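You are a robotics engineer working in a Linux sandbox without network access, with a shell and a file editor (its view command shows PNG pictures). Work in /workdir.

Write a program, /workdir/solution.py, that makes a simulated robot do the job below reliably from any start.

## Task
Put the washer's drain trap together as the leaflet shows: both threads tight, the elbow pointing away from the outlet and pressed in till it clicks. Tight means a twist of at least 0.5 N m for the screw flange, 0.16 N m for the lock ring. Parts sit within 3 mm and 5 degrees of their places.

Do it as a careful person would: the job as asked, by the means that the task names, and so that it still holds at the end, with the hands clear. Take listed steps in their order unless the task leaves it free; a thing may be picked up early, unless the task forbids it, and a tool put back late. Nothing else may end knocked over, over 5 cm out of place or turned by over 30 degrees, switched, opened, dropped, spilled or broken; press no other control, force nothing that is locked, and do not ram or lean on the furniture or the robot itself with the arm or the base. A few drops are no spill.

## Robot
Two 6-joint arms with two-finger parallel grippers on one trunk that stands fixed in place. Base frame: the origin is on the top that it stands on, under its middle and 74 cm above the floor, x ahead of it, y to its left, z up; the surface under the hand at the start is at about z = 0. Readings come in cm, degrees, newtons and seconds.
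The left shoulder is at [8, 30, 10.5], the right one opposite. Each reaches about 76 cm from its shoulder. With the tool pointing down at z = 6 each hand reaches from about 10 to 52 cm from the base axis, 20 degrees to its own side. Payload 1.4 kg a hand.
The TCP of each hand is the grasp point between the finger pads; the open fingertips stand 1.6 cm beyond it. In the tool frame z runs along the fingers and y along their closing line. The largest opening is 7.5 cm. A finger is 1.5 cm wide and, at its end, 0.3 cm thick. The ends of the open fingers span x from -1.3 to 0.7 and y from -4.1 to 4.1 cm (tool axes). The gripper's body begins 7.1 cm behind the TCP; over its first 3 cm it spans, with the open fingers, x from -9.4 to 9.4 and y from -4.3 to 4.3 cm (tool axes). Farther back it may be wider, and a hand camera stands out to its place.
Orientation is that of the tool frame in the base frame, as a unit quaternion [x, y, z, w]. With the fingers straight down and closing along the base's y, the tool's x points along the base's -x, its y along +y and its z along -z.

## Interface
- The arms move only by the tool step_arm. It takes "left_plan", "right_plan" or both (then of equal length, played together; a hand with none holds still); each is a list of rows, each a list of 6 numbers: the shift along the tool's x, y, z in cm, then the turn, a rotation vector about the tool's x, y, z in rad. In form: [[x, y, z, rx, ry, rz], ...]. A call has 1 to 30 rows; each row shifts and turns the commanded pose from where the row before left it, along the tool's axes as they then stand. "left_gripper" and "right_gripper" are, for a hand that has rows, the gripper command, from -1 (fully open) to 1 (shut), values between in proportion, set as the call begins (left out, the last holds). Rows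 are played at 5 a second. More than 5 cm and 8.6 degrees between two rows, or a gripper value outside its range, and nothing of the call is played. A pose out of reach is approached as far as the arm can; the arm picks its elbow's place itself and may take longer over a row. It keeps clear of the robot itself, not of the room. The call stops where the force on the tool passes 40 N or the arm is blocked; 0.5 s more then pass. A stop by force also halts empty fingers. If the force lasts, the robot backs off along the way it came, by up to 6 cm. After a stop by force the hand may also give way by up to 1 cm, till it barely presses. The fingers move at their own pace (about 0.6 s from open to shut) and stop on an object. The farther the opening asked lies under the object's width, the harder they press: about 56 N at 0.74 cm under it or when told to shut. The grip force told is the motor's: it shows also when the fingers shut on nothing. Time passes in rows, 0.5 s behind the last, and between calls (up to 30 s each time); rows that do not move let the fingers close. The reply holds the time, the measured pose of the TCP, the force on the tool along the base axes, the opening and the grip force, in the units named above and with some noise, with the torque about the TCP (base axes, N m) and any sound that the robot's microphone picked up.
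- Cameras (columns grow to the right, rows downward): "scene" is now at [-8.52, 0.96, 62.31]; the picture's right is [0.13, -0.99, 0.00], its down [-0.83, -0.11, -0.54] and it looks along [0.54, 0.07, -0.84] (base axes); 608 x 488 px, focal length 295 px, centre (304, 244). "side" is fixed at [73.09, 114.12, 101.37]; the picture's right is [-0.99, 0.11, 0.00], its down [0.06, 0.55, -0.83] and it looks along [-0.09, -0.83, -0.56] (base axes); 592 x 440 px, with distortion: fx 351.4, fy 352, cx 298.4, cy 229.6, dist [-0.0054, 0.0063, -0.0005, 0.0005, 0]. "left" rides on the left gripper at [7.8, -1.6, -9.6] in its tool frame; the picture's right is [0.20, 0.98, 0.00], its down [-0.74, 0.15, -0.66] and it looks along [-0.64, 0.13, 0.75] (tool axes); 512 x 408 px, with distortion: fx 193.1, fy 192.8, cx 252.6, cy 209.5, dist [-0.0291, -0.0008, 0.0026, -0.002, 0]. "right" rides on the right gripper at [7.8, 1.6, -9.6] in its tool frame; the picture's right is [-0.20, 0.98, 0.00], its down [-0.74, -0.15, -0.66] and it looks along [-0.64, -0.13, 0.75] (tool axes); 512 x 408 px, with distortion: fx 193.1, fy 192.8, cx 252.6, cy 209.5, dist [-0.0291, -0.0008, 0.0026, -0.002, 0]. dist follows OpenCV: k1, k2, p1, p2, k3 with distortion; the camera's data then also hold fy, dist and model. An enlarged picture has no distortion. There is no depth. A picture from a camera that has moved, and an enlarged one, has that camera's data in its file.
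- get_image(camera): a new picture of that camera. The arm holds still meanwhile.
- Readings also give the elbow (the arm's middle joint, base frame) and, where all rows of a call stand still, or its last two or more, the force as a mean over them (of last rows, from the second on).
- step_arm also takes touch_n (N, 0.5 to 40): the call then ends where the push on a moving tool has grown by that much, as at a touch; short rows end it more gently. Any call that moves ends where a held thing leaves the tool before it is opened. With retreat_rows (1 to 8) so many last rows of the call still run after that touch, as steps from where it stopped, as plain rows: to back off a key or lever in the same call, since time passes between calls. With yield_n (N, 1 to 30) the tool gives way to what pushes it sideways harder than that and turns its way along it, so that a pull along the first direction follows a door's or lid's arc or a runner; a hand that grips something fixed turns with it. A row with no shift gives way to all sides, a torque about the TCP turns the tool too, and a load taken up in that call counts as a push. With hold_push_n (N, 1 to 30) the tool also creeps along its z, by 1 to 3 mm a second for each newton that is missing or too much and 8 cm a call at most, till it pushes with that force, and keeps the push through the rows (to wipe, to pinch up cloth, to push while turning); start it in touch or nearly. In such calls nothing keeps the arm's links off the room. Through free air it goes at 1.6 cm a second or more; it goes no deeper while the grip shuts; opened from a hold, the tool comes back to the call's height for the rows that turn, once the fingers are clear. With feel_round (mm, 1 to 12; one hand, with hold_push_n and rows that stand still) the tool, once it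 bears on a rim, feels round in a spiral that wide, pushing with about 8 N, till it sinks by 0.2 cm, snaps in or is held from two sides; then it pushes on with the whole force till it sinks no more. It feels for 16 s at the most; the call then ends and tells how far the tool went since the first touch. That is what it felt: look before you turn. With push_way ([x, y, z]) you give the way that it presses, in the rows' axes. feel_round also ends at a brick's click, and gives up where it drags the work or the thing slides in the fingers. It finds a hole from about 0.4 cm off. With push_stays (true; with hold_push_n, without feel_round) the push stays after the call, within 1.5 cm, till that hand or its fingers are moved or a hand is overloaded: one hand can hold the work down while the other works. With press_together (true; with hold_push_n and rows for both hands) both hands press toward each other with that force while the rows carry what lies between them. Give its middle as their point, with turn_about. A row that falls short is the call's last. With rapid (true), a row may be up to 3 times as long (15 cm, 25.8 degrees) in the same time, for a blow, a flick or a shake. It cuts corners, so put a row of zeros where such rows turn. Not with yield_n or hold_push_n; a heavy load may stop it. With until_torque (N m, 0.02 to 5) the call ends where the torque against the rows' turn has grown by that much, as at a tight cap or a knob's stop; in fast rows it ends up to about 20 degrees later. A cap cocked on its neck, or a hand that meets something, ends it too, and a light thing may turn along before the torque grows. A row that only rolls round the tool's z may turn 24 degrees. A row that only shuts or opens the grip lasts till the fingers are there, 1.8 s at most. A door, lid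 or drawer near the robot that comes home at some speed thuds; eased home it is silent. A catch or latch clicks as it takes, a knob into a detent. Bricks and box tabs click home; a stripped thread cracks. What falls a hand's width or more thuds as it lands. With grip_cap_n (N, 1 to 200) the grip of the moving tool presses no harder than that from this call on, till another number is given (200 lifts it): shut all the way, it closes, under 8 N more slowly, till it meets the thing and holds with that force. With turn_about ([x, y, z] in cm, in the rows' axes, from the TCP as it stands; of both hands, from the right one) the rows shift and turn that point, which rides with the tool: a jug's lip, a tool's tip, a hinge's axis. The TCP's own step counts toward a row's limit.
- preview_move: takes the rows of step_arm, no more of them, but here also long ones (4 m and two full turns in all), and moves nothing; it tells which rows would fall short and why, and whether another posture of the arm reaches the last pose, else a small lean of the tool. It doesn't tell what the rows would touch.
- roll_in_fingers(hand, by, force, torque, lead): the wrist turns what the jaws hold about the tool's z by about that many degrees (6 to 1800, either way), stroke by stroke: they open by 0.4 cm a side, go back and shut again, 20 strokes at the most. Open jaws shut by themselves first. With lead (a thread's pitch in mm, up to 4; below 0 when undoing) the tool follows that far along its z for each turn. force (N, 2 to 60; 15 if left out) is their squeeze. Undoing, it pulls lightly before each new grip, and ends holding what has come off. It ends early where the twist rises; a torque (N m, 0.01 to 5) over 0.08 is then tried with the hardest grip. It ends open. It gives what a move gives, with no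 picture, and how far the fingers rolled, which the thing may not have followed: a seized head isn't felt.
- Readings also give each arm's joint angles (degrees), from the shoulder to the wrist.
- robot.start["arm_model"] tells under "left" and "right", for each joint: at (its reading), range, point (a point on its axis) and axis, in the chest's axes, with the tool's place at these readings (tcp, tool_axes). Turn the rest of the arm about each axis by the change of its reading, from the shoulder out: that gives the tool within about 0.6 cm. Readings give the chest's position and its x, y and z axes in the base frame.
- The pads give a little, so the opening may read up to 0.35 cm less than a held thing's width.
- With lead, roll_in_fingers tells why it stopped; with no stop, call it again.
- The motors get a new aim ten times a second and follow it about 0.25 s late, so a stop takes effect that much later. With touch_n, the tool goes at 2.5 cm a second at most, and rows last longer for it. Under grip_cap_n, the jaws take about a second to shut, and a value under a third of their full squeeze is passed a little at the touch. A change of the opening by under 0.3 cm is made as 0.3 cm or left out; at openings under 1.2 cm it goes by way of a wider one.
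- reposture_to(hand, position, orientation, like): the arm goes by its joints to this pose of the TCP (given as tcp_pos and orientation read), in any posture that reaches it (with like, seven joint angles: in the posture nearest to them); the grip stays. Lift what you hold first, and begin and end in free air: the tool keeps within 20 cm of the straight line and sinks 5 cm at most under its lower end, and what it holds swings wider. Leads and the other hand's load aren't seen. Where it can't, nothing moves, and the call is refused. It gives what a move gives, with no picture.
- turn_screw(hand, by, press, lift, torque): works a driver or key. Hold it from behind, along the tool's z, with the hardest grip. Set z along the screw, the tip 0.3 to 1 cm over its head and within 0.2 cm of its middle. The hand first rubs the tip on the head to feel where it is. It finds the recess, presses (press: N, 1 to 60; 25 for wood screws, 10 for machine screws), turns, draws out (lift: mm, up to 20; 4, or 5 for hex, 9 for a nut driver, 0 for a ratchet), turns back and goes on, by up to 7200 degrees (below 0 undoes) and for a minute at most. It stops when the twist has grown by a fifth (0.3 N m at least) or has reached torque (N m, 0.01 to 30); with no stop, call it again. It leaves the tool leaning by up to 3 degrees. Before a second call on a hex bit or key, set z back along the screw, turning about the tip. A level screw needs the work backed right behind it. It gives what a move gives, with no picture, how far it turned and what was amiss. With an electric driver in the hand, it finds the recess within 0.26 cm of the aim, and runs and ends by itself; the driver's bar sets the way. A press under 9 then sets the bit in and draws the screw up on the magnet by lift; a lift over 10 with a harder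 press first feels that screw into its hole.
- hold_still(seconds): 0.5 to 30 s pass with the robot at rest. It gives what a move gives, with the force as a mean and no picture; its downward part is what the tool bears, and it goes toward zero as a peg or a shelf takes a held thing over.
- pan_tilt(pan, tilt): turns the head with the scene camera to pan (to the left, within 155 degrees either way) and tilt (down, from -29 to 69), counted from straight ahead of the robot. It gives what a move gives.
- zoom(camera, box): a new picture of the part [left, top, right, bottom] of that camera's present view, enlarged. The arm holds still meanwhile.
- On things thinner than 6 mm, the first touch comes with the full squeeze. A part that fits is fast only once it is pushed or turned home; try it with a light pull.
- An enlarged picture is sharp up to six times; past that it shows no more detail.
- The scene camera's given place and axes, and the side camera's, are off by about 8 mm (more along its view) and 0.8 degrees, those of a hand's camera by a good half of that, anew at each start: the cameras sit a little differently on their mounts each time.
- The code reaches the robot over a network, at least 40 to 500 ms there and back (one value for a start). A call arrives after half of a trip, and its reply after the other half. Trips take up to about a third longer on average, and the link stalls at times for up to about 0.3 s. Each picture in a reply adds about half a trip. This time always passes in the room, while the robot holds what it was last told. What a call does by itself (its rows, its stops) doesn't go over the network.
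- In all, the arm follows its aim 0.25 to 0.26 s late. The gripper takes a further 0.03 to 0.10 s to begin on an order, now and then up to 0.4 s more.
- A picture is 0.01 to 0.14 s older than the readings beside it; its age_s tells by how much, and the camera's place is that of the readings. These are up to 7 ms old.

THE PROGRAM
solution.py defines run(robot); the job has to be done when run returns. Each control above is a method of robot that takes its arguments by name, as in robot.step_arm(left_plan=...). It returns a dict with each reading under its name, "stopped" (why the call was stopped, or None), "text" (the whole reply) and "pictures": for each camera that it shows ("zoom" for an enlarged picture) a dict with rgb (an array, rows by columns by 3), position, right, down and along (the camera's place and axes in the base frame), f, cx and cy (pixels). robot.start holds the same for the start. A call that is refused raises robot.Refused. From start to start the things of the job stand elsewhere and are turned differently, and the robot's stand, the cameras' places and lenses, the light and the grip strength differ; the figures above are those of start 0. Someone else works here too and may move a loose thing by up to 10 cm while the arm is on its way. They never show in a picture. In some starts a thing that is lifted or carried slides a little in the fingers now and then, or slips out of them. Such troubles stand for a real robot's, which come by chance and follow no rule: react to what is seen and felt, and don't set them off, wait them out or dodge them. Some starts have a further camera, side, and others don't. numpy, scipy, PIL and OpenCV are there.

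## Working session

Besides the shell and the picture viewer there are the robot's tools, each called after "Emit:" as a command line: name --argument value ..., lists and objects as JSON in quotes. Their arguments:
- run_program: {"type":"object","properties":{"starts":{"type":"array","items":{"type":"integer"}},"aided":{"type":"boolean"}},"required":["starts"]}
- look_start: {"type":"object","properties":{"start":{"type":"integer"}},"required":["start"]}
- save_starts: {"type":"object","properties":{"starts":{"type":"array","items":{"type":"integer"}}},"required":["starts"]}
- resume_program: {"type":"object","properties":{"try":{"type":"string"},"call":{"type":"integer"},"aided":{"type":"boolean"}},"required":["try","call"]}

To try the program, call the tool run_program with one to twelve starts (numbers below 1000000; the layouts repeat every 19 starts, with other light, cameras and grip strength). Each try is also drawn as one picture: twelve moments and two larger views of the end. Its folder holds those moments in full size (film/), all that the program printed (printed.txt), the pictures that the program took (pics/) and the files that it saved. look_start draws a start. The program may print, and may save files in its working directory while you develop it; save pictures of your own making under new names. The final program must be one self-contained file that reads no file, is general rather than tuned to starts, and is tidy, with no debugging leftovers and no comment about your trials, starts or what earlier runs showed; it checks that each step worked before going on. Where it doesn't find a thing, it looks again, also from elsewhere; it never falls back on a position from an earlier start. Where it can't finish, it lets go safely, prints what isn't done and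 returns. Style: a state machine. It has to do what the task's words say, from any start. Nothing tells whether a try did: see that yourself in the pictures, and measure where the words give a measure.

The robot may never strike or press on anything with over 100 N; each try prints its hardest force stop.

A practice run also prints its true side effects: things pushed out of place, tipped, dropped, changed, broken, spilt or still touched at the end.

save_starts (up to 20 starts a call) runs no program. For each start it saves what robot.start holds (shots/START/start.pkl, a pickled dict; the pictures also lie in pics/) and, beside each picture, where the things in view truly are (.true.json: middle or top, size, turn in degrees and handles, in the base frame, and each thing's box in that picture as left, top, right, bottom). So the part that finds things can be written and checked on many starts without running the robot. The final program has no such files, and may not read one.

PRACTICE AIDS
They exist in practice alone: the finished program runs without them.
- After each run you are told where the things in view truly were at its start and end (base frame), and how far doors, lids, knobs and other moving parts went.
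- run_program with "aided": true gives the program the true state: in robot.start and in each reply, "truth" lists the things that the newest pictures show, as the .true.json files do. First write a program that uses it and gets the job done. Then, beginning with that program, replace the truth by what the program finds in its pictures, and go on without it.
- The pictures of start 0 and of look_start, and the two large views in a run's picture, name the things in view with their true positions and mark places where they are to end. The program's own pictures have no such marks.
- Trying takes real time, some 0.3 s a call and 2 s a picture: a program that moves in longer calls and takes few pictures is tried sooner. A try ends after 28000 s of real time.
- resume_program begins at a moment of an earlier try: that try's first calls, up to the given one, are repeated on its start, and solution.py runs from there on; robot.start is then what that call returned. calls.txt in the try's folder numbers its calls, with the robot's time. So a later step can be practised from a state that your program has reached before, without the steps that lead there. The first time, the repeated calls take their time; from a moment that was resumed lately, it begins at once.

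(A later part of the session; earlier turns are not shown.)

```bash
cd /workdir && ls -la . lib tmp | head -120 && wc -l lib/*.py
```

```text
.:
total 60
drwxr-xr-x 10 agent agent 4096 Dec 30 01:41 .
drwxr-xr-x 22 root  root  4096 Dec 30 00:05 ..
drwxr-xr-x  2 agent agent 4096 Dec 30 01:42 __pycache__
-rw-r--r--  1 agent agent  734 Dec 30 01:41 dev.py
drwxr-xr-x  3 agent agent 4096 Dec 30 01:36 lib
-rw-r--r--  1 agent agent  907 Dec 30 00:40 mont.py
drwxr-xr-x  2 agent agent 4096 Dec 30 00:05 pics
-rw-r--r--  1 agent agent 1541 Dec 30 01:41 rec.py
drwxr-xr-x 24 agent agent 4096 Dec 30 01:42 runs
drwxr-xr-x 21 agent agent 4096 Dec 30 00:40 shots
-rw-r--r--  1 agent agent 1008 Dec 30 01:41 solution.py
drwxr-xr-x  3 agent agent 4096 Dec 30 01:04 src
drwxr-xr-x  3 agent agent 4096 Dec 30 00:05 start0
drwxr-xr-x  2 agent agent 4096 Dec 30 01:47 tmp

lib:
total 84
drwxr-xr-x  3 agent agent  4096 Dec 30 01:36 .
drwxr-xr-x 10 agent agent  4096 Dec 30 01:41 ..
drwxr-xr-x  2 agent agent  4096 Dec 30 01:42 __pycache__
-rw-r--r--  1 agent agent  3085 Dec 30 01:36 a_geom.py
-rw-r--r--  1 agent agent  9000 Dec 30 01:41 b_solids.py
-rw-r--r--  1 agent agent 12461 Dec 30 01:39 c_vision.py
-rw-r--r--  1 agent agent  6443 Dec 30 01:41 d_things.py
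-rw-r--r--  1 agent agent 11008 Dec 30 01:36 e_arm.py
-rw-r--r--  1 agent agent 17469 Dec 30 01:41 f_scene.py

tmp:
total 8264
drwxr-xr-x  2 agent agent    4096 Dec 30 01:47 .
drwxr-xr-x 10 agent agent    4096 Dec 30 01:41 ..
-rw-r--r--  1 agent agent    2509 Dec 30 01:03 D.pkl
-rw-r--r--  1 agent agent    2413 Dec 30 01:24 Dst.pkl
-rw-r--r--  1 agent agent 3003262 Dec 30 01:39 a.png
-rw-r--r--  1 agent agent 2984816 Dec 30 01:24 b.png
-rw-r--r--  1 agent agent     785 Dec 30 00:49 bp.py
-rw-r--r--  1 agent agent     404 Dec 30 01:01 c1.py
-rw-r--r--  1 agent agent    1056 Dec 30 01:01 c2.py
-rw-r--r--  1 agent agent     566 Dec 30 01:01 c3.py
-rw-r--r--  1 agent agent    1825 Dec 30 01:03 d1.py
-rw-r--r--  1 agent agent     685 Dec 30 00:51 f1.py
-rw-r--r--  1 agent agent    2239 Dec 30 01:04 f2.py
-rw-r--r--  1 agent agent    1033 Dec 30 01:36 fake.py
-rw-r--r--  1 agent agent     930 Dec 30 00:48 g.py
-rw-r--r--  1 agent agent    2248 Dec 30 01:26 k1.py
-rw-r--r--  1 agent agent    4094 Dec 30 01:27 k2.py
-rw-r--r--  1 agent agent    1247 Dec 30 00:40 l.py
-rw-r--r--  1 agent agent     904 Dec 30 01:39 r1.py
-rw-r--r--  1 agent agent    1013 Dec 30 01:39 r2.py
-rw-r--r--  1 agent agent    1586 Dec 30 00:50 s1.py
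-rw-r--r--  1 agent agent     895 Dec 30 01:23 s2.py
-rw-r--r--  1 agent agent    1635 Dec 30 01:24 s3.py
-rw-r--r--  1 agent agent     839 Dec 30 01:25 s4.py
-rw-r--r--  1 agent agent 2070904 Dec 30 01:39 scene.pkl
-rw-r--r--  1 agent agent     390 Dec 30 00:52 sharp.py
-rw-r--r--  1 agent agent   42077 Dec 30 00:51 st.pkl
-rw-r--r--  1 agent agent  243708 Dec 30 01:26 st2.pkl
-rw-r--r--  1 agent agent     412 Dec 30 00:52 t.py
-rw-r--r--  1 agent agent     682 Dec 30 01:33 t1.py
-rw-r--r--  1 agent agent     977 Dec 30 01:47 v1.py
  113 lib/a_geom.py
  192 lib/b_solids.py
  226 lib/c_vision.py
  108 lib/d_things.py
  209 lib/e_arm.py
  320 lib/f_scene.py
 1168 total
```

```bash
cd /workdir && cat lib/a_geom.py lib/b_solids.py
```

```text
from dataclasses import dataclass

import cv2
import numpy as np
from numpy.lib.stride_tricks import sliding_window_view
from scipy.optimize import least_squares
from scipy.spatial import ConvexHull
from scipy.spatial.transform import Rotation

# Lengths are in cm, angles in rad, poses are 4 x 4 matrices.
DEG = np.pi / 180
X, Y, Z = np.eye(3)


# ---------------------------------------------------------------------------------------------------------- geometry

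def norm(v):
    return np.linalg.norm(v, axis=-1)


def unit(v):
    v = np.asarray(v, float)
    return v / np.maximum(norm(v), 1e-12)[..., None]


def rot(vector):
    return Rotation.from_rotvec(vector).as_matrix()


def turn(axis, angle):
    """Rotation(s) about axis 0, 1 or 2."""
    angle = np.asarray(angle, float)
    i, j = (axis + 1) % 3, (axis + 2) % 3
    R = np.zeros(angle.shape + (3, 3))
    R[..., axis, axis] = 1
    R[..., i, i] = R[..., j, j] = np.cos(angle)
    R[..., j, i] = np.sin(angle)
    R[..., i, j] = -np.sin(angle)
    return R


def pose(R=np.eye(3), p=(0, 0, 0)):
    T = np.zeros(np.broadcast_shapes(R.shape[:-2], np.shape(p)[:-1]) + (4, 4))
    T[..., :3, :3], T[..., :3, 3], T[..., 3, 3] = R, p, 1
    return T


def shift(x=0., y=0., z=0.):
    return pose(p=np.stack(np.broadcast_arrays(x, y, z), -1))


def spin(angle):
    return pose(turn(2, angle))


def inv(T):
    return np.linalg.inv(T)


def apply(T, points):
    """Points moved by a pose; a stack of poses gives a stack of results."""
    moved = np.asarray(points) @ np.swapaxes(T[..., :3, :3], -1, -2)
    return moved + (T[..., None, :3, 3] if np.ndim(points) > 1 else T[..., :3, 3])


def nudge(T, twist, pivot):
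    """The pose shifted by twist[:3] and turned by twist[3:] about a point of the outer frame."""
    R = rot(twist[3:])
    return pose(R, pivot + twist[:3] - R @ pivot) @ T


def twist_to(A, B, pivot):
    """The twist that nudges pose A to pose B."""
    M = B @ inv(A)
    return np.concatenate([apply(M, pivot) - pivot, Rotation.from_matrix(M[..., :3, :3]).as_rotvec()], -1)


def from_twist(twist):
    return pose(rot(twist[3:]), twist[:3])


def between(A, B, count, pivot):
    """Poses from just after A to B; the pivot, a point that rides along, goes straight."""
    about = apply(A, pivot)
    twist = twist_to(A, B, about)
    return np.array([nudge(A, twist * (k + 1) / count, about) for k in range(count)])


def spread(shifts, turns, axes=np.eye(3)):
    """Covariance of a twist from its deviations along and about the given axes."""
    R = np.kron(np.eye(2), axes)
    return R @ np.diag(np.r_[np.ones(3) * shifts, np.ones(3) * turns] ** 2) @ R.T


def tilt_of(T):
    return np.arccos(np.clip(T[2, 2], -1, 1))


def heading_of(v):
    return np.arctan2(v[..., 1], v[..., 0])


def wrap(angle):
    return (angle + np.pi) % (2 * np.pi) - np.pi


def levelled(T):
    """The rotation of a pose, tipped the shortest way until its z is upright."""
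    return rot(unit(np.cross(T[:3, 2], Z)) * tilt_of(T)) @ T[:3, :3]


def midpoints(count):
    return (np.arange(count) + .5) / count
from a_geom import *


# ------------------------------------------------------------------------------------------------------------ solids
# Each solid gives edges(eye): points, tangents, normals and weights of the lines that show in a picture;
# hits(eye, points): the share of the way to each point at which a ray meets it; gap(points): signed distances;
# and skin: points on its surface.

class Lathe:
    """A turned body. Profile rows are (r, z, mark); a corner with a negative mark shows only as a contour."""

    def __init__(self, profile):
        profile = np.array(profile, float)
        self.a, self.b, self.mark = profile[:, :2], np.roll(profile[:, :2], -1, 0), profile[:, 2]
        self.normal = unit(self.b - self.a)[:, ::-1] * [1, -1]
        self.length = norm(self.b - self.a)
        section = [a + t * (b - a) for a, b, n in zip(self.a, self.b, self.length)
                   for t in np.arange(0, 1, 1 / np.ceil(n / 1.2))]
        self.skin = self.revolve(np.array(section), 20)

    @staticmethod
    def revolve(section, count):
        return (turn(2, midpoints(count) * 2 * np.pi)[:, :, ::2] @ section.T).transpose(2, 0, 1).reshape(-1, 3)

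    def circles(self, eye):
        count, marked = 56, self.mark != 0
        after, before = self.normal[marked], np.roll(self.normal, 1, 0)[marked]
        points = self.revolve(self.a[marked], count)
        faces = [((eye - points) * self.revolve(n, count)).sum(1) > 0 for n in (after, before)]
        mark = np.repeat(self.mark[marked], count)
        weights = np.where(faces[0] != faces[1], np.abs(mark), np.maximum(mark, 0) * faces[0])
        return (points, unit(np.cross(Z, points)), self.revolve(unit(after + before), count),
                weights * 2 * np.pi * norm(points[:, :2]) / count)

    def flanks(self, eye, side):
        count, outer = 7, self.normal[:, 0] > .3
        at = (self.a[outer, None] + midpoints(count)[:, None] * (self.b - self.a)[outer, None]).reshape(-1, 2)
        n = np.repeat(self.normal[outer], count, 0)
        cos = (at[:, 0] - n[:, 1] * (eye[2] - at[:, 1]) / n[:, 0]) / max(norm(eye[:2]), 1e-6)
        out = turn(2, heading_of(eye) + side * np.arccos(np.clip(cos, -1, 1)))[:, :, 0]
        return (at[:, :1] * out + at[:, 1:] * Z, n[:, :1] * Z - n[:, 1:] * out, n[:, :1] * out + n[:, 1:] * Z,
                np.repeat(self.length[outer] / count, count) * (np.abs(cos) < 1))

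    def edges(self, eye):
        return join([self.circles(eye), self.flanks(eye, 1), self.flanks(eye, -1)])

    def hits(self, eye, points):
        ray = points - eye
        (r0, z0), (dr, dz) = self.a.T, (self.b - self.a).T
        dz = np.where(np.abs(dz) < 1e-3, 1e-3, dz)
        radius, growth = r0 + dr / dz * (eye[2] - z0), ray[:, 2:] * dr / dz
        a = (ray[:, :2] ** 2).sum(1)[:, None] - growth ** 2 + 1e-12
        b = (ray[:, :2] @ eye[:2])[:, None] - radius * growth
        square = b * b - a * (eye[:2] @ eye[:2] - radius ** 2)
        t = (-b + np.array([-1, 1])[:, None, None] * np.sqrt(np.abs(square))) / a
        along = (eye[2] + t * ray[:, 2:] - z0) / dz
        return np.where((square > 0) & (along >= 0) & (along <= 1) & (t > 0), t, np.inf).min((0, 2))

    def gap(self, points):
        p, side = np.c_[norm(points[:, :2]), points[:, 2]][:, None] - self.a, self.b - self.a
        t = np.clip((p * side).sum(2) / self.length ** 2, 0, 1)
        crossed = ((p[..., 1] > 0) != (p[..., 1] > side[:, 1])) & ((p * self.normal).sum(2) * side[:, 1] < 0)
        return norm(p - t[..., None] * side).min(1) * np.where(crossed.sum(1) % 2, -1, 1)


class Hull:
    """A convex body; lines are pairs of corners whose edge shows."""

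    def __init__(self, corners, lines=(), mark=1.):
        self.skin = np.array(corners, float)
        self.planes = np.unique(ConvexHull(self.skin).equations.round(6), axis=0)
        points, tangents, weights = [np.zeros((0, 3))], [np.zeros((0, 3))], [[]]
        for a, b in (self.skin[list(line)] for line in lines):
            count = int(np.clip(norm(b - a) * 2, 10, 40))
            points.append(a + midpoints(count)[:, None] * (b - a))
            tangents.append(np.tile(unit(b - a), (count, 1)))
            weights.append(np.full(count, mark * norm(b - a) / count))
        points = np.concatenate(points)
        normals = unit((self.heights(points) > -.02) @ self.planes[:, :3])
        self.lines = points, np.concatenate(tangents), normals, np.concatenate(weights)

    def heights(self, points):
        return points @ self.planes[:, :3].T + self.planes[:, 3]

    def edges(self, eye):
        return self.lines

    def hits(self, eye, points):
        rate = (points - eye) @ self.planes[:, :3].T + 1e-12
        t = -self.heights(eye) / rate
        near, far = np.where(rate < 0, t, -np.inf).max(1), np.where(rate > 0, t, np.inf).min(1)
        return np.where((near < far) & (near > 0), near, np.inf)

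    def gap(self, points):
        return self.heights(points).max(1)


def block(xs, ys, zs, mark=0.):
    """A box whose top edges show."""
    corners = [(x, y, z) for z in zs for y in ys for x in xs]
    return Hull(corners, [(4, 5), (5, 7), (7, 6), (6, 4)] if mark else (), mark)


class Bend:
    """A quarter turn of round tube about a centre, from direction u to direction v."""

    def __init__(self, centre, u, v, radius, tube):
        angle = midpoints(12)[:, None] * np.pi / 2
        self.out, self.tangent = np.cos(angle) * u + np.sin(angle) * v, np.cos(angle) * v - np.sin(angle) * u
        self.spine, self.radius, self.tube = centre + radius * self.out, radius, tube
        across = np.cross(u, v)
        self.skin = np.concatenate([self.spine + tube * (np.cos(a) * self.out + np.sin(a) * across)
                                    for a in np.arange(-2, 3) * np.pi / 4])

    def edges(self, eye):
        sight = eye - self.spine
        sight -= self.tangent * (sight * self.tangent).sum(1)[:, None]
        cos, sight = np.minimum(self.tube / norm(sight), 1)[:, None], unit(sight)
        lines = []
        for side in (1, -1):
            n = cos * sight + side * np.sqrt(1 - cos ** 2) * np.cross(self.tangent, sight)
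            length = np.maximum(self.radius + self.tube * (n * self.out).sum(1), 0) * np.pi / 2 / len(n)
            lines.append((self.spine + self.tube * n, self.tangent, n, length))
        return join(lines)

    def hits(self, eye, points):
        centres, ray = self.spine - eye, points - eye
        a, b = (ray * ray).sum(1)[:, None], ray @ centres.T
        square = b * b - a * ((centres ** 2).sum(1) - self.tube ** 2)
        return np.where((square > 0) & (b > 0), (b - np.sqrt(np.abs(square))) / a, np.inf).min(1)

    def gap(self, points):
        return norm(points[:, None] - self.spine).min(1) - self.tube


class Placed:
    """A solid or a shape at a pose."""

    def __init__(self, shape, place):
        self.shape, self.place, self.back, self.skin = shape, place, inv(place), apply(place, shape.skin)

    def edges(self, eye):
        points, tangents, normals, weights = self.shape.edges(apply(self.back, eye))
        R = self.place[:3, :3]
        return apply(self.place, points), tangents @ R.T, normals @ R.T, weights

    def hits(self, eye, points):
        return self.shape.hits(apply(self.back, eye), apply(self.back, points))

    def gap(self, points):
        return self.shape.gap(apply(self.back, points))


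def join(pieces):
    return [np.concatenate(column) for column in zip(*pieces)]


def bounding_ball(points):
    centre = (points.min(0) + points.max(0)) / 2
    return centre, norm(points - centre).max() * 1.02


class Shape:
    """Solids that move as one. The tint names its colour; of a plain shape only the contour shows."""

    def __init__(self, *solids, tint=None, plain=False):
        self.solids, self.tint, self.plain = solids, tint, plain
        self.balls = [bounding_ball(solid.skin) for solid in solids]
        self.skin = np.concatenate([solid.skin for solid in solids])
        self.centre, self.radius = bounding_ball(self.skin)

    def edges(self, eye):
        return join([solid.edges(eye) for solid in self.solids])

    def hits(self, eye, points):
        rays, first = unit(points - eye), np.full(len(points), np.inf)
        for solid, (centre, radius) in zip(self.solids, self.balls):
            near = (rays @ (centre - eye)) ** 2 > norm(centre - eye) ** 2 - radius ** 2
            if near.any():
                first[near] = np.minimum(first[near], solid.hits(eye, points[near]))
        return first

    def gap(self, points, within=7.):
        """Distances to the shape; those above `within` are only lower bounds."""
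        least = np.full(len(points), np.inf)
        for solid, (centre, radius) in zip(self.solids, self.balls):
            gap = norm(points - centre) - radius
            near = gap < np.minimum(least, within)
            if near.any():
                gap[near] = solid.gap(points[near])
            least = np.minimum(least, gap)
        return least
```

```bash
cd /workdir && cat lib/c_vision.py lib/d_things.py
```

```text
from b_solids import *


# ------------------------------------------------------------------------------------------------------------ vision

def above(value, width):
    return .5 + .5 * np.tanh(value / width)


# How well a pixel suits each colour, from log(red / green), log(blue / green) and its brightness among the rest.
TINTS = {
    'blue': lambda r, b, light: above(b - r - .55, .25),
    'green': lambda r, b, light: above(-r - b - .4, .2) * above(-r - .1, .15) * above(-b - .05, .15),
    'orange': lambda r, b, light: above(r - .36, .12) * above(-b - .68, .22),
    'grey': lambda r, b, light: above(b - r + .14, .13) * above(.55 - b + r, .2) * above(r + b + .3, .15)
    * above(light - .35, .15),
    'white': lambda r, b, light: above(b - r + .28, .13) * above(.4 - b + r, .2) * above(r + b + .3, .15)
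    * above(light - .7, .3),
    'cream': lambda r, b, light: above(b - r + .42, .13) * above(.05 - b + r, .13) * above(r + .15, .1)
    * above(light - .8, .3),
    'black': lambda r, b, light: above(.55 - light, .2) * above(b - r + .55, .25),
}


def camera_pose(picture):
    axes = np.array([picture['right'], picture['down'], picture['along']]).T
    return pose(Rotation.from_matrix(axes).as_matrix(), picture['position'])


class View:
    """An undistorted picture, the pose it was taken from, how sure that pose is and what stood in the way."""

    def __init__(self, picture, camera, slack, blockers, cast):
        self.image = cv2.GaussianBlur(np.asarray(picture['rgb'], np.float32), (0, 0), .9)
        self.f, self.middle = picture['f'], np.array([picture['cx'], picture['cy']]) - .5
        self.size = np.array(self.image.shape[1::-1])
        self.camera, self.slack, self.blockers, self.cast = camera, slack, blockers, cast
        self.tints, self.maps = {}, {}

    def project(self, points):
        local = apply(inv(self.camera), points)
        return local[..., :2] / np.maximum(local[..., 2:], 1e-3) * self.f + self.middle

    def depth(self, points):
        return (points - self.camera[:3, 3]) @ self.camera[:3, 2]

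    def shows(self, points, but=None):
        """Which points lie in the picture with nothing in front of them, the shape `but` aside."""
        pixels = self.project(points)
        seen = ((pixels > 3) & (pixels < self.size - 4)).all(1) & (self.depth(points) > 2)
        for shape, T in self.blockers:
            if shape is not but and seen.any():
                back = inv(T)
                seen[seen] = shape.hits(apply(back, self.camera[:3, 3]), apply(back, points[seen])) > 1
        return seen

    def chroma(self):
        log = np.log(self.image + 12)
        return log[..., ::2] - log[..., 1:2]

    def likeness(self, tint):
        if tint not in self.tints:
            red, blue = np.moveaxis(self.chroma() - self.cast, 2, 0)
            light = self.image.mean(2) + 8
            self.tints[tint] = TINTS[tint](red, blue, light / np.percentile(light, 60)).astype(np.float32)
        return self.tints[tint]

    def edge_maps(self, scale):
        """Agreement of a shrunk picture with an edge in each of twelve directions."""
        if scale not in self.maps:
            small = cv2.resize(self.image, None, fx=scale, fy=scale, interpolation=cv2.INTER_AREA)
            gx, gy = cv2.Sobel(small, -1, 1, 0, scale=1 / 8), cv2.Sobel(small, -1, 0, 1, scale=1 / 8)
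            xx, yy, xy = [g.mean(2) * 125 / (small.mean(2) + 25) for g in (gx * gx, gy * gy, gx * gy)]
            angle = np.arange(12)[:, None, None] * np.pi / 6
            maps = ((xx - yy) * np.cos(angle) + 2 * xy * np.sin(angle)) / (xx + yy + 36)
            self.maps[scale] = np.maximum(maps, .3 * maps).astype(np.float32)
        return self.maps[scale]


def sample(image, pixels):
    pixels = np.clip(pixels, -1e4, 1e4).astype(np.float32)
    return cv2.remap(image, pixels[..., 0], pixels[..., 1], cv2.INTER_LINEAR, borderMode=cv2.BORDER_REPLICATE)


class Outline:
    """The edges of a shape that a view should show. On the contour the pixel normals point outward."""

    def __init__(self, view, shape, T):
        eye = apply(inv(T), view.camera[:3, 3])
        points, tangents, normals, weights = shape.edges(eye)
        lifted = points + .03 * normals
        keep = weights > 0
        keep[keep] = shape.hits(eye, lifted[keep]) > 1
        in_all = weights[keep].sum()
        keep[keep] = view.shows(apply(T, lifted[keep]), but=shape)
        self.share = weights[keep].sum() / max(in_all, 1e-9)
        points, tangents, weights = points[keep], tangents[keep], weights[keep]
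        pixels = view.project(apply(T, points))
        along = (view.project(apply(T, points + .01 * tangents)) - pixels) * 100
        normals, side = unit(along)[:, ::-1] * [1, -1], np.zeros(len(points))
        if shape.tint or shape.plain:
            aside = .06 * normals @ view.camera[:3, :2].T @ T[:3, :3]
            side = 1. * np.isfinite(shape.hits(eye, points - aside)) - np.isfinite(shape.hits(eye, points + aside))
        used = (side != 0) | (not shape.plain)
        self.index = np.flatnonzero(keep)[used]
        self.points, self.pixels, self.contour = points[used], pixels[used], side[used] != 0
        self.normals = (normals * np.where(side < 0, -1, 1)[:, None])[used]
        self.lengths = (weights * norm(along))[used]
        self.weights = np.minimum(self.lengths, 8) / 8

    def peaks(self, view, tint, reach):
        """Offsets along the normals, and strengths, of the four clearest edges near each point."""
        steps = np.arange(-reach - 3, reach + 4.)
        across = self.pixels[:, None] + steps[:, None] * self.normals[:, None]
        along = self.normals[:, None, ::-1] * [-1.5, 1.5]
        colour = sum(sample(view.image, across + k * along) for k in (-1, 0, 1))[:, 1:-1] / 3
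        slope = np.sqrt(((colour[:, 2:] - colour[:, :-2]) ** 2).mean(2) * 31 / (colour[:, 1:-1].mean(2) + 25))
        a, b, c = slope[:, :-2], slope[:, 1:-1], slope[:, 2:]
        offsets = steps[3:-3] + np.clip(.5 * (a - c) / np.minimum(a - 2 * b + c, -1e-6), -1, 1)
        strengths = np.where((b > a) & (b >= c), b * b / (b * b + 20), 0)
        if tint:
            like = sample(view.likeness(tint), across)
            inner, outer = like[:, :-6], like[:, 6:]
            strengths *= np.where(self.contour[:, None], (.4 + .6 * inner) * (1 - .35 * outer),
                                  .4 + .6 * np.maximum(inner, outer))
        best = np.argsort(-strengths, 1)[:, :4]
        return np.take_along_axis(offsets, best, 1), np.take_along_axis(strengths, best, 1)

    def pull(self, view, T, peaks, width, pivot):
        """Normal equations for a twist of the shape onto the edges within about `width` pixels, and the match."""
        points = apply(T, self.points)
        pixels = view.project(points)
        misses = peaks[0] - ((pixels - self.pixels) * self.normals).sum(1)[:, None]
        trust = peaks[1] * np.exp(-.5 * (misses / width) ** 2)
        miss, trust = misses[np.arange(len(trust)), trust.argmax(1)], trust.max(1) * self.weights
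        slope = np.c_[self.normals * view.f, -(self.normals * (pixels - view.middle)).sum(1)]
        slope = slope @ view.camera[:3, :3].T / view.depth(points)[:, None]
        J = np.c_[slope, np.cross(points - pivot, slope)]
        weighted = J.T * trust / (2 * width) ** 2
        return weighted @ J, weighted @ miss, trust.sum()


def slide(view, shape, T, reach, grain):
    """The best match of a shape moved across the view by up to `reach`, in steps of about `grain`: score, pose."""
    outline = Outline(view, shape, T)
    if len(outline.points) < 12:
        return -1., T
    per_cm = view.f / view.depth(apply(T, shape.centre))
    scale = 1 / max(1, round(per_cm * grain))
    span = max(1, int(reach * per_cm * scale))
    layers, pixels = view.edge_maps(scale), outline.pixels
    layer = (heading_of(outline.normals) / np.pi * 12).round().astype(int) % 12
    weights = outline.lengths / outline.lengths.sum()
    if shape.tint and outline.contour.any():
        like = cv2.resize(view.likeness(shape.tint), layers.shape[:0:-1], interpolation=cv2.INTER_AREA)
        rim, out = pixels[outline.contour], outline.normals[outline.contour] * 1.5 / scale
        share = .4 * weights[outline.contour] / weights[outline.contour].sum()
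        layers, pixels = np.concatenate([layers, like[None]]), np.concatenate([pixels, rim - out, rim + out])
        layer, weights = np.r_[layer, np.full(2 * len(rim), 12)], np.r_[weights, share, -share]
    u, v = np.clip((pixels + .5) * scale, 0, np.array(layers.shape[:0:-1]) - 1).astype(int).T
    windows = sliding_window_view(np.pad(layers, ((0, 0), (span, span), (span, span))), (2 * span + 1,) * 2, (1, 2))
    scores = np.tensordot(weights.astype(np.float32), windows[layer, v, u], 1)
    step = (np.array(np.unravel_index(scores.argmax(), scores.shape))[::-1] - span) / scale / per_cm
    return float(scores.max()), pose(p=view.camera[:3, :2] @ step) @ T


@dataclass
class Fit:
    pose: np.ndarray
    score: float            # how well the edges match, 0 to 1, in the views that show the shape
    share: float            # how much of the outline the best view shows
    information: np.ndarray


def fit(views, shapes, guess, doubt, starts=None, coarse=.15, pivot=None):
    """Fits one pose to the edges in all views. The guess has covariance `doubt`; each view may differ by its slack."""
    shapes = shapes if isinstance(shapes, list) else [shapes] * len(views)
    pivot = shapes[0].centre if pivot is None else pivot
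    poses = [guess] + (list(starts) if starts else [guess] * len(views))
    for stage in (1., .6, .35, 0.):
        widths = [max(1.2, stage * coarse * view.f / view.depth(apply(guess, pivot)), 3 * stage) for view in views]
        outlines = [Outline(*each) for each in zip(views, shapes, poses[1:])]
        usable = [k for k, outline in enumerate(outlines) if len(outline.points) >= 12]
        if not usable:
            return Fit(guess, 0., 0., np.zeros((6, 6)))
        peaks = {k: outlines[k].peaks(views[k], shapes[k].tint, int(2.5 * widths[k] + 1)) for k in usable}
        for _ in range(4):
            about = apply(poses[0], pivot)
            A, b = np.zeros((len(poses), 6, len(poses), 6)), np.zeros((len(poses), 6))
            A[0, :, 0] = inv(doubt)
            b[0] = inv(doubt) @ twist_to(poses[0], guess, about)
            information, matched = np.zeros((6, 6)), 0.
            for k, view in enumerate(views, 1):
                tie = inv(view.slack)
                A[0, :, 0] += tie
                A[k, :, k], A[0, :, k], A[k, :, 0] = tie, -tie, -tie
                b[k] = tie @ twist_to(poses[k], poses[0], about)
                b[0] -= b[k]
                if k - 1 in usable:
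                    H, g, trust = outlines[k - 1].pull(view, poses[k], peaks[k - 1], widths[k - 1], about)
                    A[k, :, k] += H
                    b[k] += g
                    information, matched = information + H, matched + trust
            steps = np.linalg.solve(A.reshape(b.size, -1), b.ravel()).reshape(-1, 6)
            poses = [nudge(T, step, about) for T, step in zip(poses, steps)]
    score = matched / sum(outlines[k].weights.sum() for k in usable)
    return Fit(poses[0], score, max(outline.share for outline in outlines), information)


def locate(views, shape, guesses, doubt, reach, grain=.12, broods=0, pivot=None):
    """Slides guesses over the views, tries random variations of the best ones, then fits those that match most."""
    def tried(guess, starts, reach):
        scores, starts = zip(*[slide(view, shape, T, reach, grain) for view, T in zip(views, starts)])
        return sum(scores), guess, starts

    pivot = shape.centre if pivot is None else pivot
    random = np.random.default_rng(0)
    best = sorted((tried(guess, [guess] * len(views), reach) for guess in guesses), key=lambda each: -each[0])[:4]
    for size in np.geomspace(1, .3, broods):
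        for _, guess, starts in (best * 20)[:20]:
            twist = size * random.multivariate_normal(np.zeros(6), doubt)
            starts = [nudge(T, twist, apply(T, pivot)) for T in starts]
            best.append(tried(guess, starts, min(reach, .5 + norm(twist[:3]) + 5 * norm(twist[3:]))))
        best = sorted(best, key=lambda each: -each[0])[:4]
    fits = [fit(views, shape, guess, doubt, starts, 1.3 * grain, pivot) for _, guess, starts in best[:3]]
    return max(fits, key=lambda found: found.score)
from c_vision import *


# ------------------------------------------------------------------------------------------------------------ things
# The station's frame has its origin on the table under the pot's axis and its y along the outlet.

BOARD_TOP = .9
BOARD_X, BOARD_Y = (-15.5, 11.5), (-30., 30.)
ELBOW_PEG = (-12., -5., 2.9)


def post(x, y, radius, top, mark=1.):
    return Placed(Lathe([(0, 0, 0), (radius, 0, 0), (radius, top, mark), (0, top, 0)]), shift(x, y))


def both_sides(a, b):
    return (a, b), (-b, -a)


POT = [Lathe([(0, 2.93, 0), (4.83, 2.93, 1), (4.83, 9.25, 0), (5.7, 9.25, 1), (5.7, 9.8, 1), (4.7, 9.8, .5),
              (4.7, 10.1, 1), (4.43, 10.1, 1), (4.43, 3.3, 0), (0, 3.3, 0)]),
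       Placed(Lathe([(0, 4.6, 0), (2.4, 4.6, 0), (2.4, 8.6, 1), (0, 8.6, 0)]), pose(turn(0, -90 * DEG), (0, 0, 6.5)))]
STATION = Shape(*POT,
                block(BOARD_X, BOARD_Y, (0, BOARD_TOP), .5),
                block((-6.5, 6.5), (-7.5, 7.5), (0, 2.9), .5),
                *[block((-6.5, 6.5), ys, (0, 2.8), 1) for ys in both_sides(7.55, 8.7)],
                *[block(xs, (-5, 5), (0, 2.8), 1) for xs in both_sides(6.55, 7.7)],
                *[block((-3, 10), np.add(ys, 21), (0, 2.1), 1) for ys in both_sides(3, 4.1)],
                post(*ELBOW_PEG[:2], 1., ELBOW_PEG[2]), post(6.5, -24.5, 1.58, 2.9))


@dataclass
class Grip:
    """A round stretch that the fingers may take across its axis, the z of `frame`."""
    frame: np.ndarray
    width: float
    depth: float            # how far the fingertips reach past the frame's origin
    aside: float = 0.       # from the axis to the middle of a wall that is pinched


class Part(Shape):
    """A part of the trap. Its frame is upright when it is built in, with the origin under its axis."""

    def __init__(self, name, *solids, rests, grip, force, entry, seat, **looks):
        super().__init__(*solids, **looks)
        self.name, self.grip, self.force = name, grip, force
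        self.entry, self.seat = entry, seat     # heights at which it first meets the others, and is home
        self.rests = [turn(0, tilt * DEG) for tilt in rests]

    def turns(self, step):
        """The ways it may lie on the table, `step` apart in heading."""
        symmetric = len(self.solids) < 3
        return [turn(2, heading) @ R for R in self.rests
                for heading in ([0.] if symmetric and abs(R[2, 2]) > .99 else np.arange(0, 2 * np.pi, step))]


CUP = Part('cup',
           Lathe([(0, 0, 0), (2.69, 0, -.6), (2.9, .29, -.6), (2.9, 5.55, -1), (2.85, 5.6, 1), (2.58, 5.6, 1),
                  (2.58, .3, 0), (0, .3, 0)]),
           tint='white', rests=(0, 90, 180), grip=Grip(shift(z=4.9), 5.8, .8), force=15, entry=10.1, seat=3.3)
GASKET = Part('gasket',
              Lathe([(4.96, 0, -1), (5.63, 0, -1), (5.7, .07, -1), (5.7, .53, -1), (5.63, .6, -1), (4.96, .6, -1),
                     (4.89, .53, -1), (4.89, .07, -1)]),
              tint='black', plain=True, rests=(0,), grip=Grip(shift(z=.45), .8, .25, 5.3), force=20, entry=10.1, seat=9.8)
FLANGE = Part('flange',
              Lathe([(2.01, 0, 0), (4.3, 0, .6), (4.3, 1.25, 0), (5.8, 1.25, 1), (5.8, 1.56, -1), (5.72, 1.64, 1),
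                     (2.77, 1.64, 0), (2.77, 3.6, 0), (2.49, 3.6, 0), (2.49, 4.7, -1), (2.39, 4.8, 1), (2.01, 4.8, 1)]),
              tint='cream', rests=(0, 180, 136), grip=Grip(shift(z=3.), 5.5, .7), force=40, entry=10.1, seat=9.15)
PIPE = Part('pipe',
            Lathe([(1.62, 0, 0), (1.87, 0, -.6), (1.97, .1, -.6), (1.97, 8.57, 0), (2.4, 8.57, 1), (2.4, 9.34, -1),
                   (2.34, 9.4, 1), (2.04, 9.4, 1), (2.04, 9.06, 0), (1.75, 9.06, -1), (1.62, 8.85, 1)]),
            tint='blue', rests=(0, 87, 180), grip=Grip(shift(z=9.), 4.8, .45), force=20, entry=13.95, seat=5.4)
BASKET = Part('basket',
              Lathe([(0, 0, 0), (1.24, 0, .6), (1.6, 3.4, 0), (1.95, 3.4, 1), (1.95, 3.7, 1), (1.28, 3.7, 1),
                     (1.28, .3, 0), (0, .3, 0)]),
              block((-.5, .5), (-.5, .5), (.3, 5.3)),
              tint='green', rests=(0, 79, 135), grip=Grip(shift(z=3.55), 3.9, .35), force=12, entry=14.8, seat=11.)
RING = Part('lock ring',
            Lathe([(2.5, 0, 0), (2.97, .08, -.4), (2.97, 1.64, 0), (2.94, 1.64, 0), (2.36, 3.4, 1), (1.95, 3.4, 1),
                   (1.95, 2.4, .5), (2.5, 2.4, 0)]),
            tint='orange', rests=(0, 90, 180), grip=Grip(shift(z=1.3), 5.9, .6), force=25, entry=16.3, seat=12.8)
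BUSH = Part('bush',
            Lathe([(1.48, 0, -.5), (1.71, 0, -.6), (1.81, .1, -.6), (1.81, 1.45, 0), (2.3, 1.45, -1), (2.3, 2.12, -1),
                   (2.22, 2.2, 1), (1.65, 2.2, -1), (1.48, 2., 1)]),
            tint='black', rests=(0, 71, 180), grip=Grip(shift(z=1.9), 4.6, .35), force=12, entry=16.2, seat=14.75)
HOSE_LEG = pose(turn(1, 90 * DEG), (0, 0, 4.54))
ELBOW = Part('elbow',
             Lathe([(1.1, 0, 1), (1.34, 0, -1), (1.44, .1, -1), (1.44, 2, 0), (1.8, 2, 1), (1.8, 2.53, 1),
                    (1.56, 2.53, 0), (1.56, 3.3, 0), (1.1, 3.3, 0)]),
             Bend((1.24, 0, 3.3), -X, Z, 1.24, 1.56),
             Placed(Lathe([(1.15, 1.24, 0), (1.56, 1.24, 0), (1.56, 3.8, 0), (1.55, 3.8, 0), (1.42, 4.6, 0),
                           (1.55, 4.6, .7), (1.42, 5.3, 0), (1.55, 5.3, .7), (1.42, 6, 1), (1.15, 6, 1)]), HOSE_LEG),
             tint='grey', rests=(0, 97, -97), grip=Grip(HOSE_LEG @ shift(z=3.2), 3.12, .55), force=30, entry=16.95,
             seat=14.95)
PARTS = [CUP, GASKET, FLANGE, PIPE, BASKET, RING, BUSH, ELBOW]


def hand_shape(width):
    """The gripper in the tool's frame. Of the fingers the contour shows; the rest only hides things."""
    tip = [(.68, 0, 1.57), (.68, .28, 1.57), (-.55, 0, 1.57), (-.55, .28, 1.57)]
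    knee = [(.67, .76, -1.08), (.67, .08, -1.08), (-2.9, .76, -1.08), (-2.9, .1, -1.08)]
    root = [(.69, 2.19, -4.57), (.58, .21, -4.57), (-5.29, .24, -3.8), (-5.29, 2.19, -4.57),
            (.69, 2.29, -7.1), (.58, .21, -7.1), (-6.5, 2.19, -7.1), (-6.5, .21, -7.1)]
    pieces = [(tip + knee, [(0, 1), (0, 2), (1, 4), (0, 5), (2, 7), (1, 3)]), (knee + root, [(0, 4), (1, 5), (3, 6)])]
    fingers = [Hull((np.array(corners) + Y * width / 2) * [1, side, 1], lines)
               for corners, lines in pieces for side in (1, -1)]
    return Shape(*fingers, block((-9.4, -.6), (-width / 2 - 2, width / 2 + 2), (-8.4, -5.5)),
                 block((-9.4, 1), (-4.6, 4.6), (-8.4, -6.9)), block((-7.4, -1.4), (-3, 3), (-20, -8)), plain=True)
```

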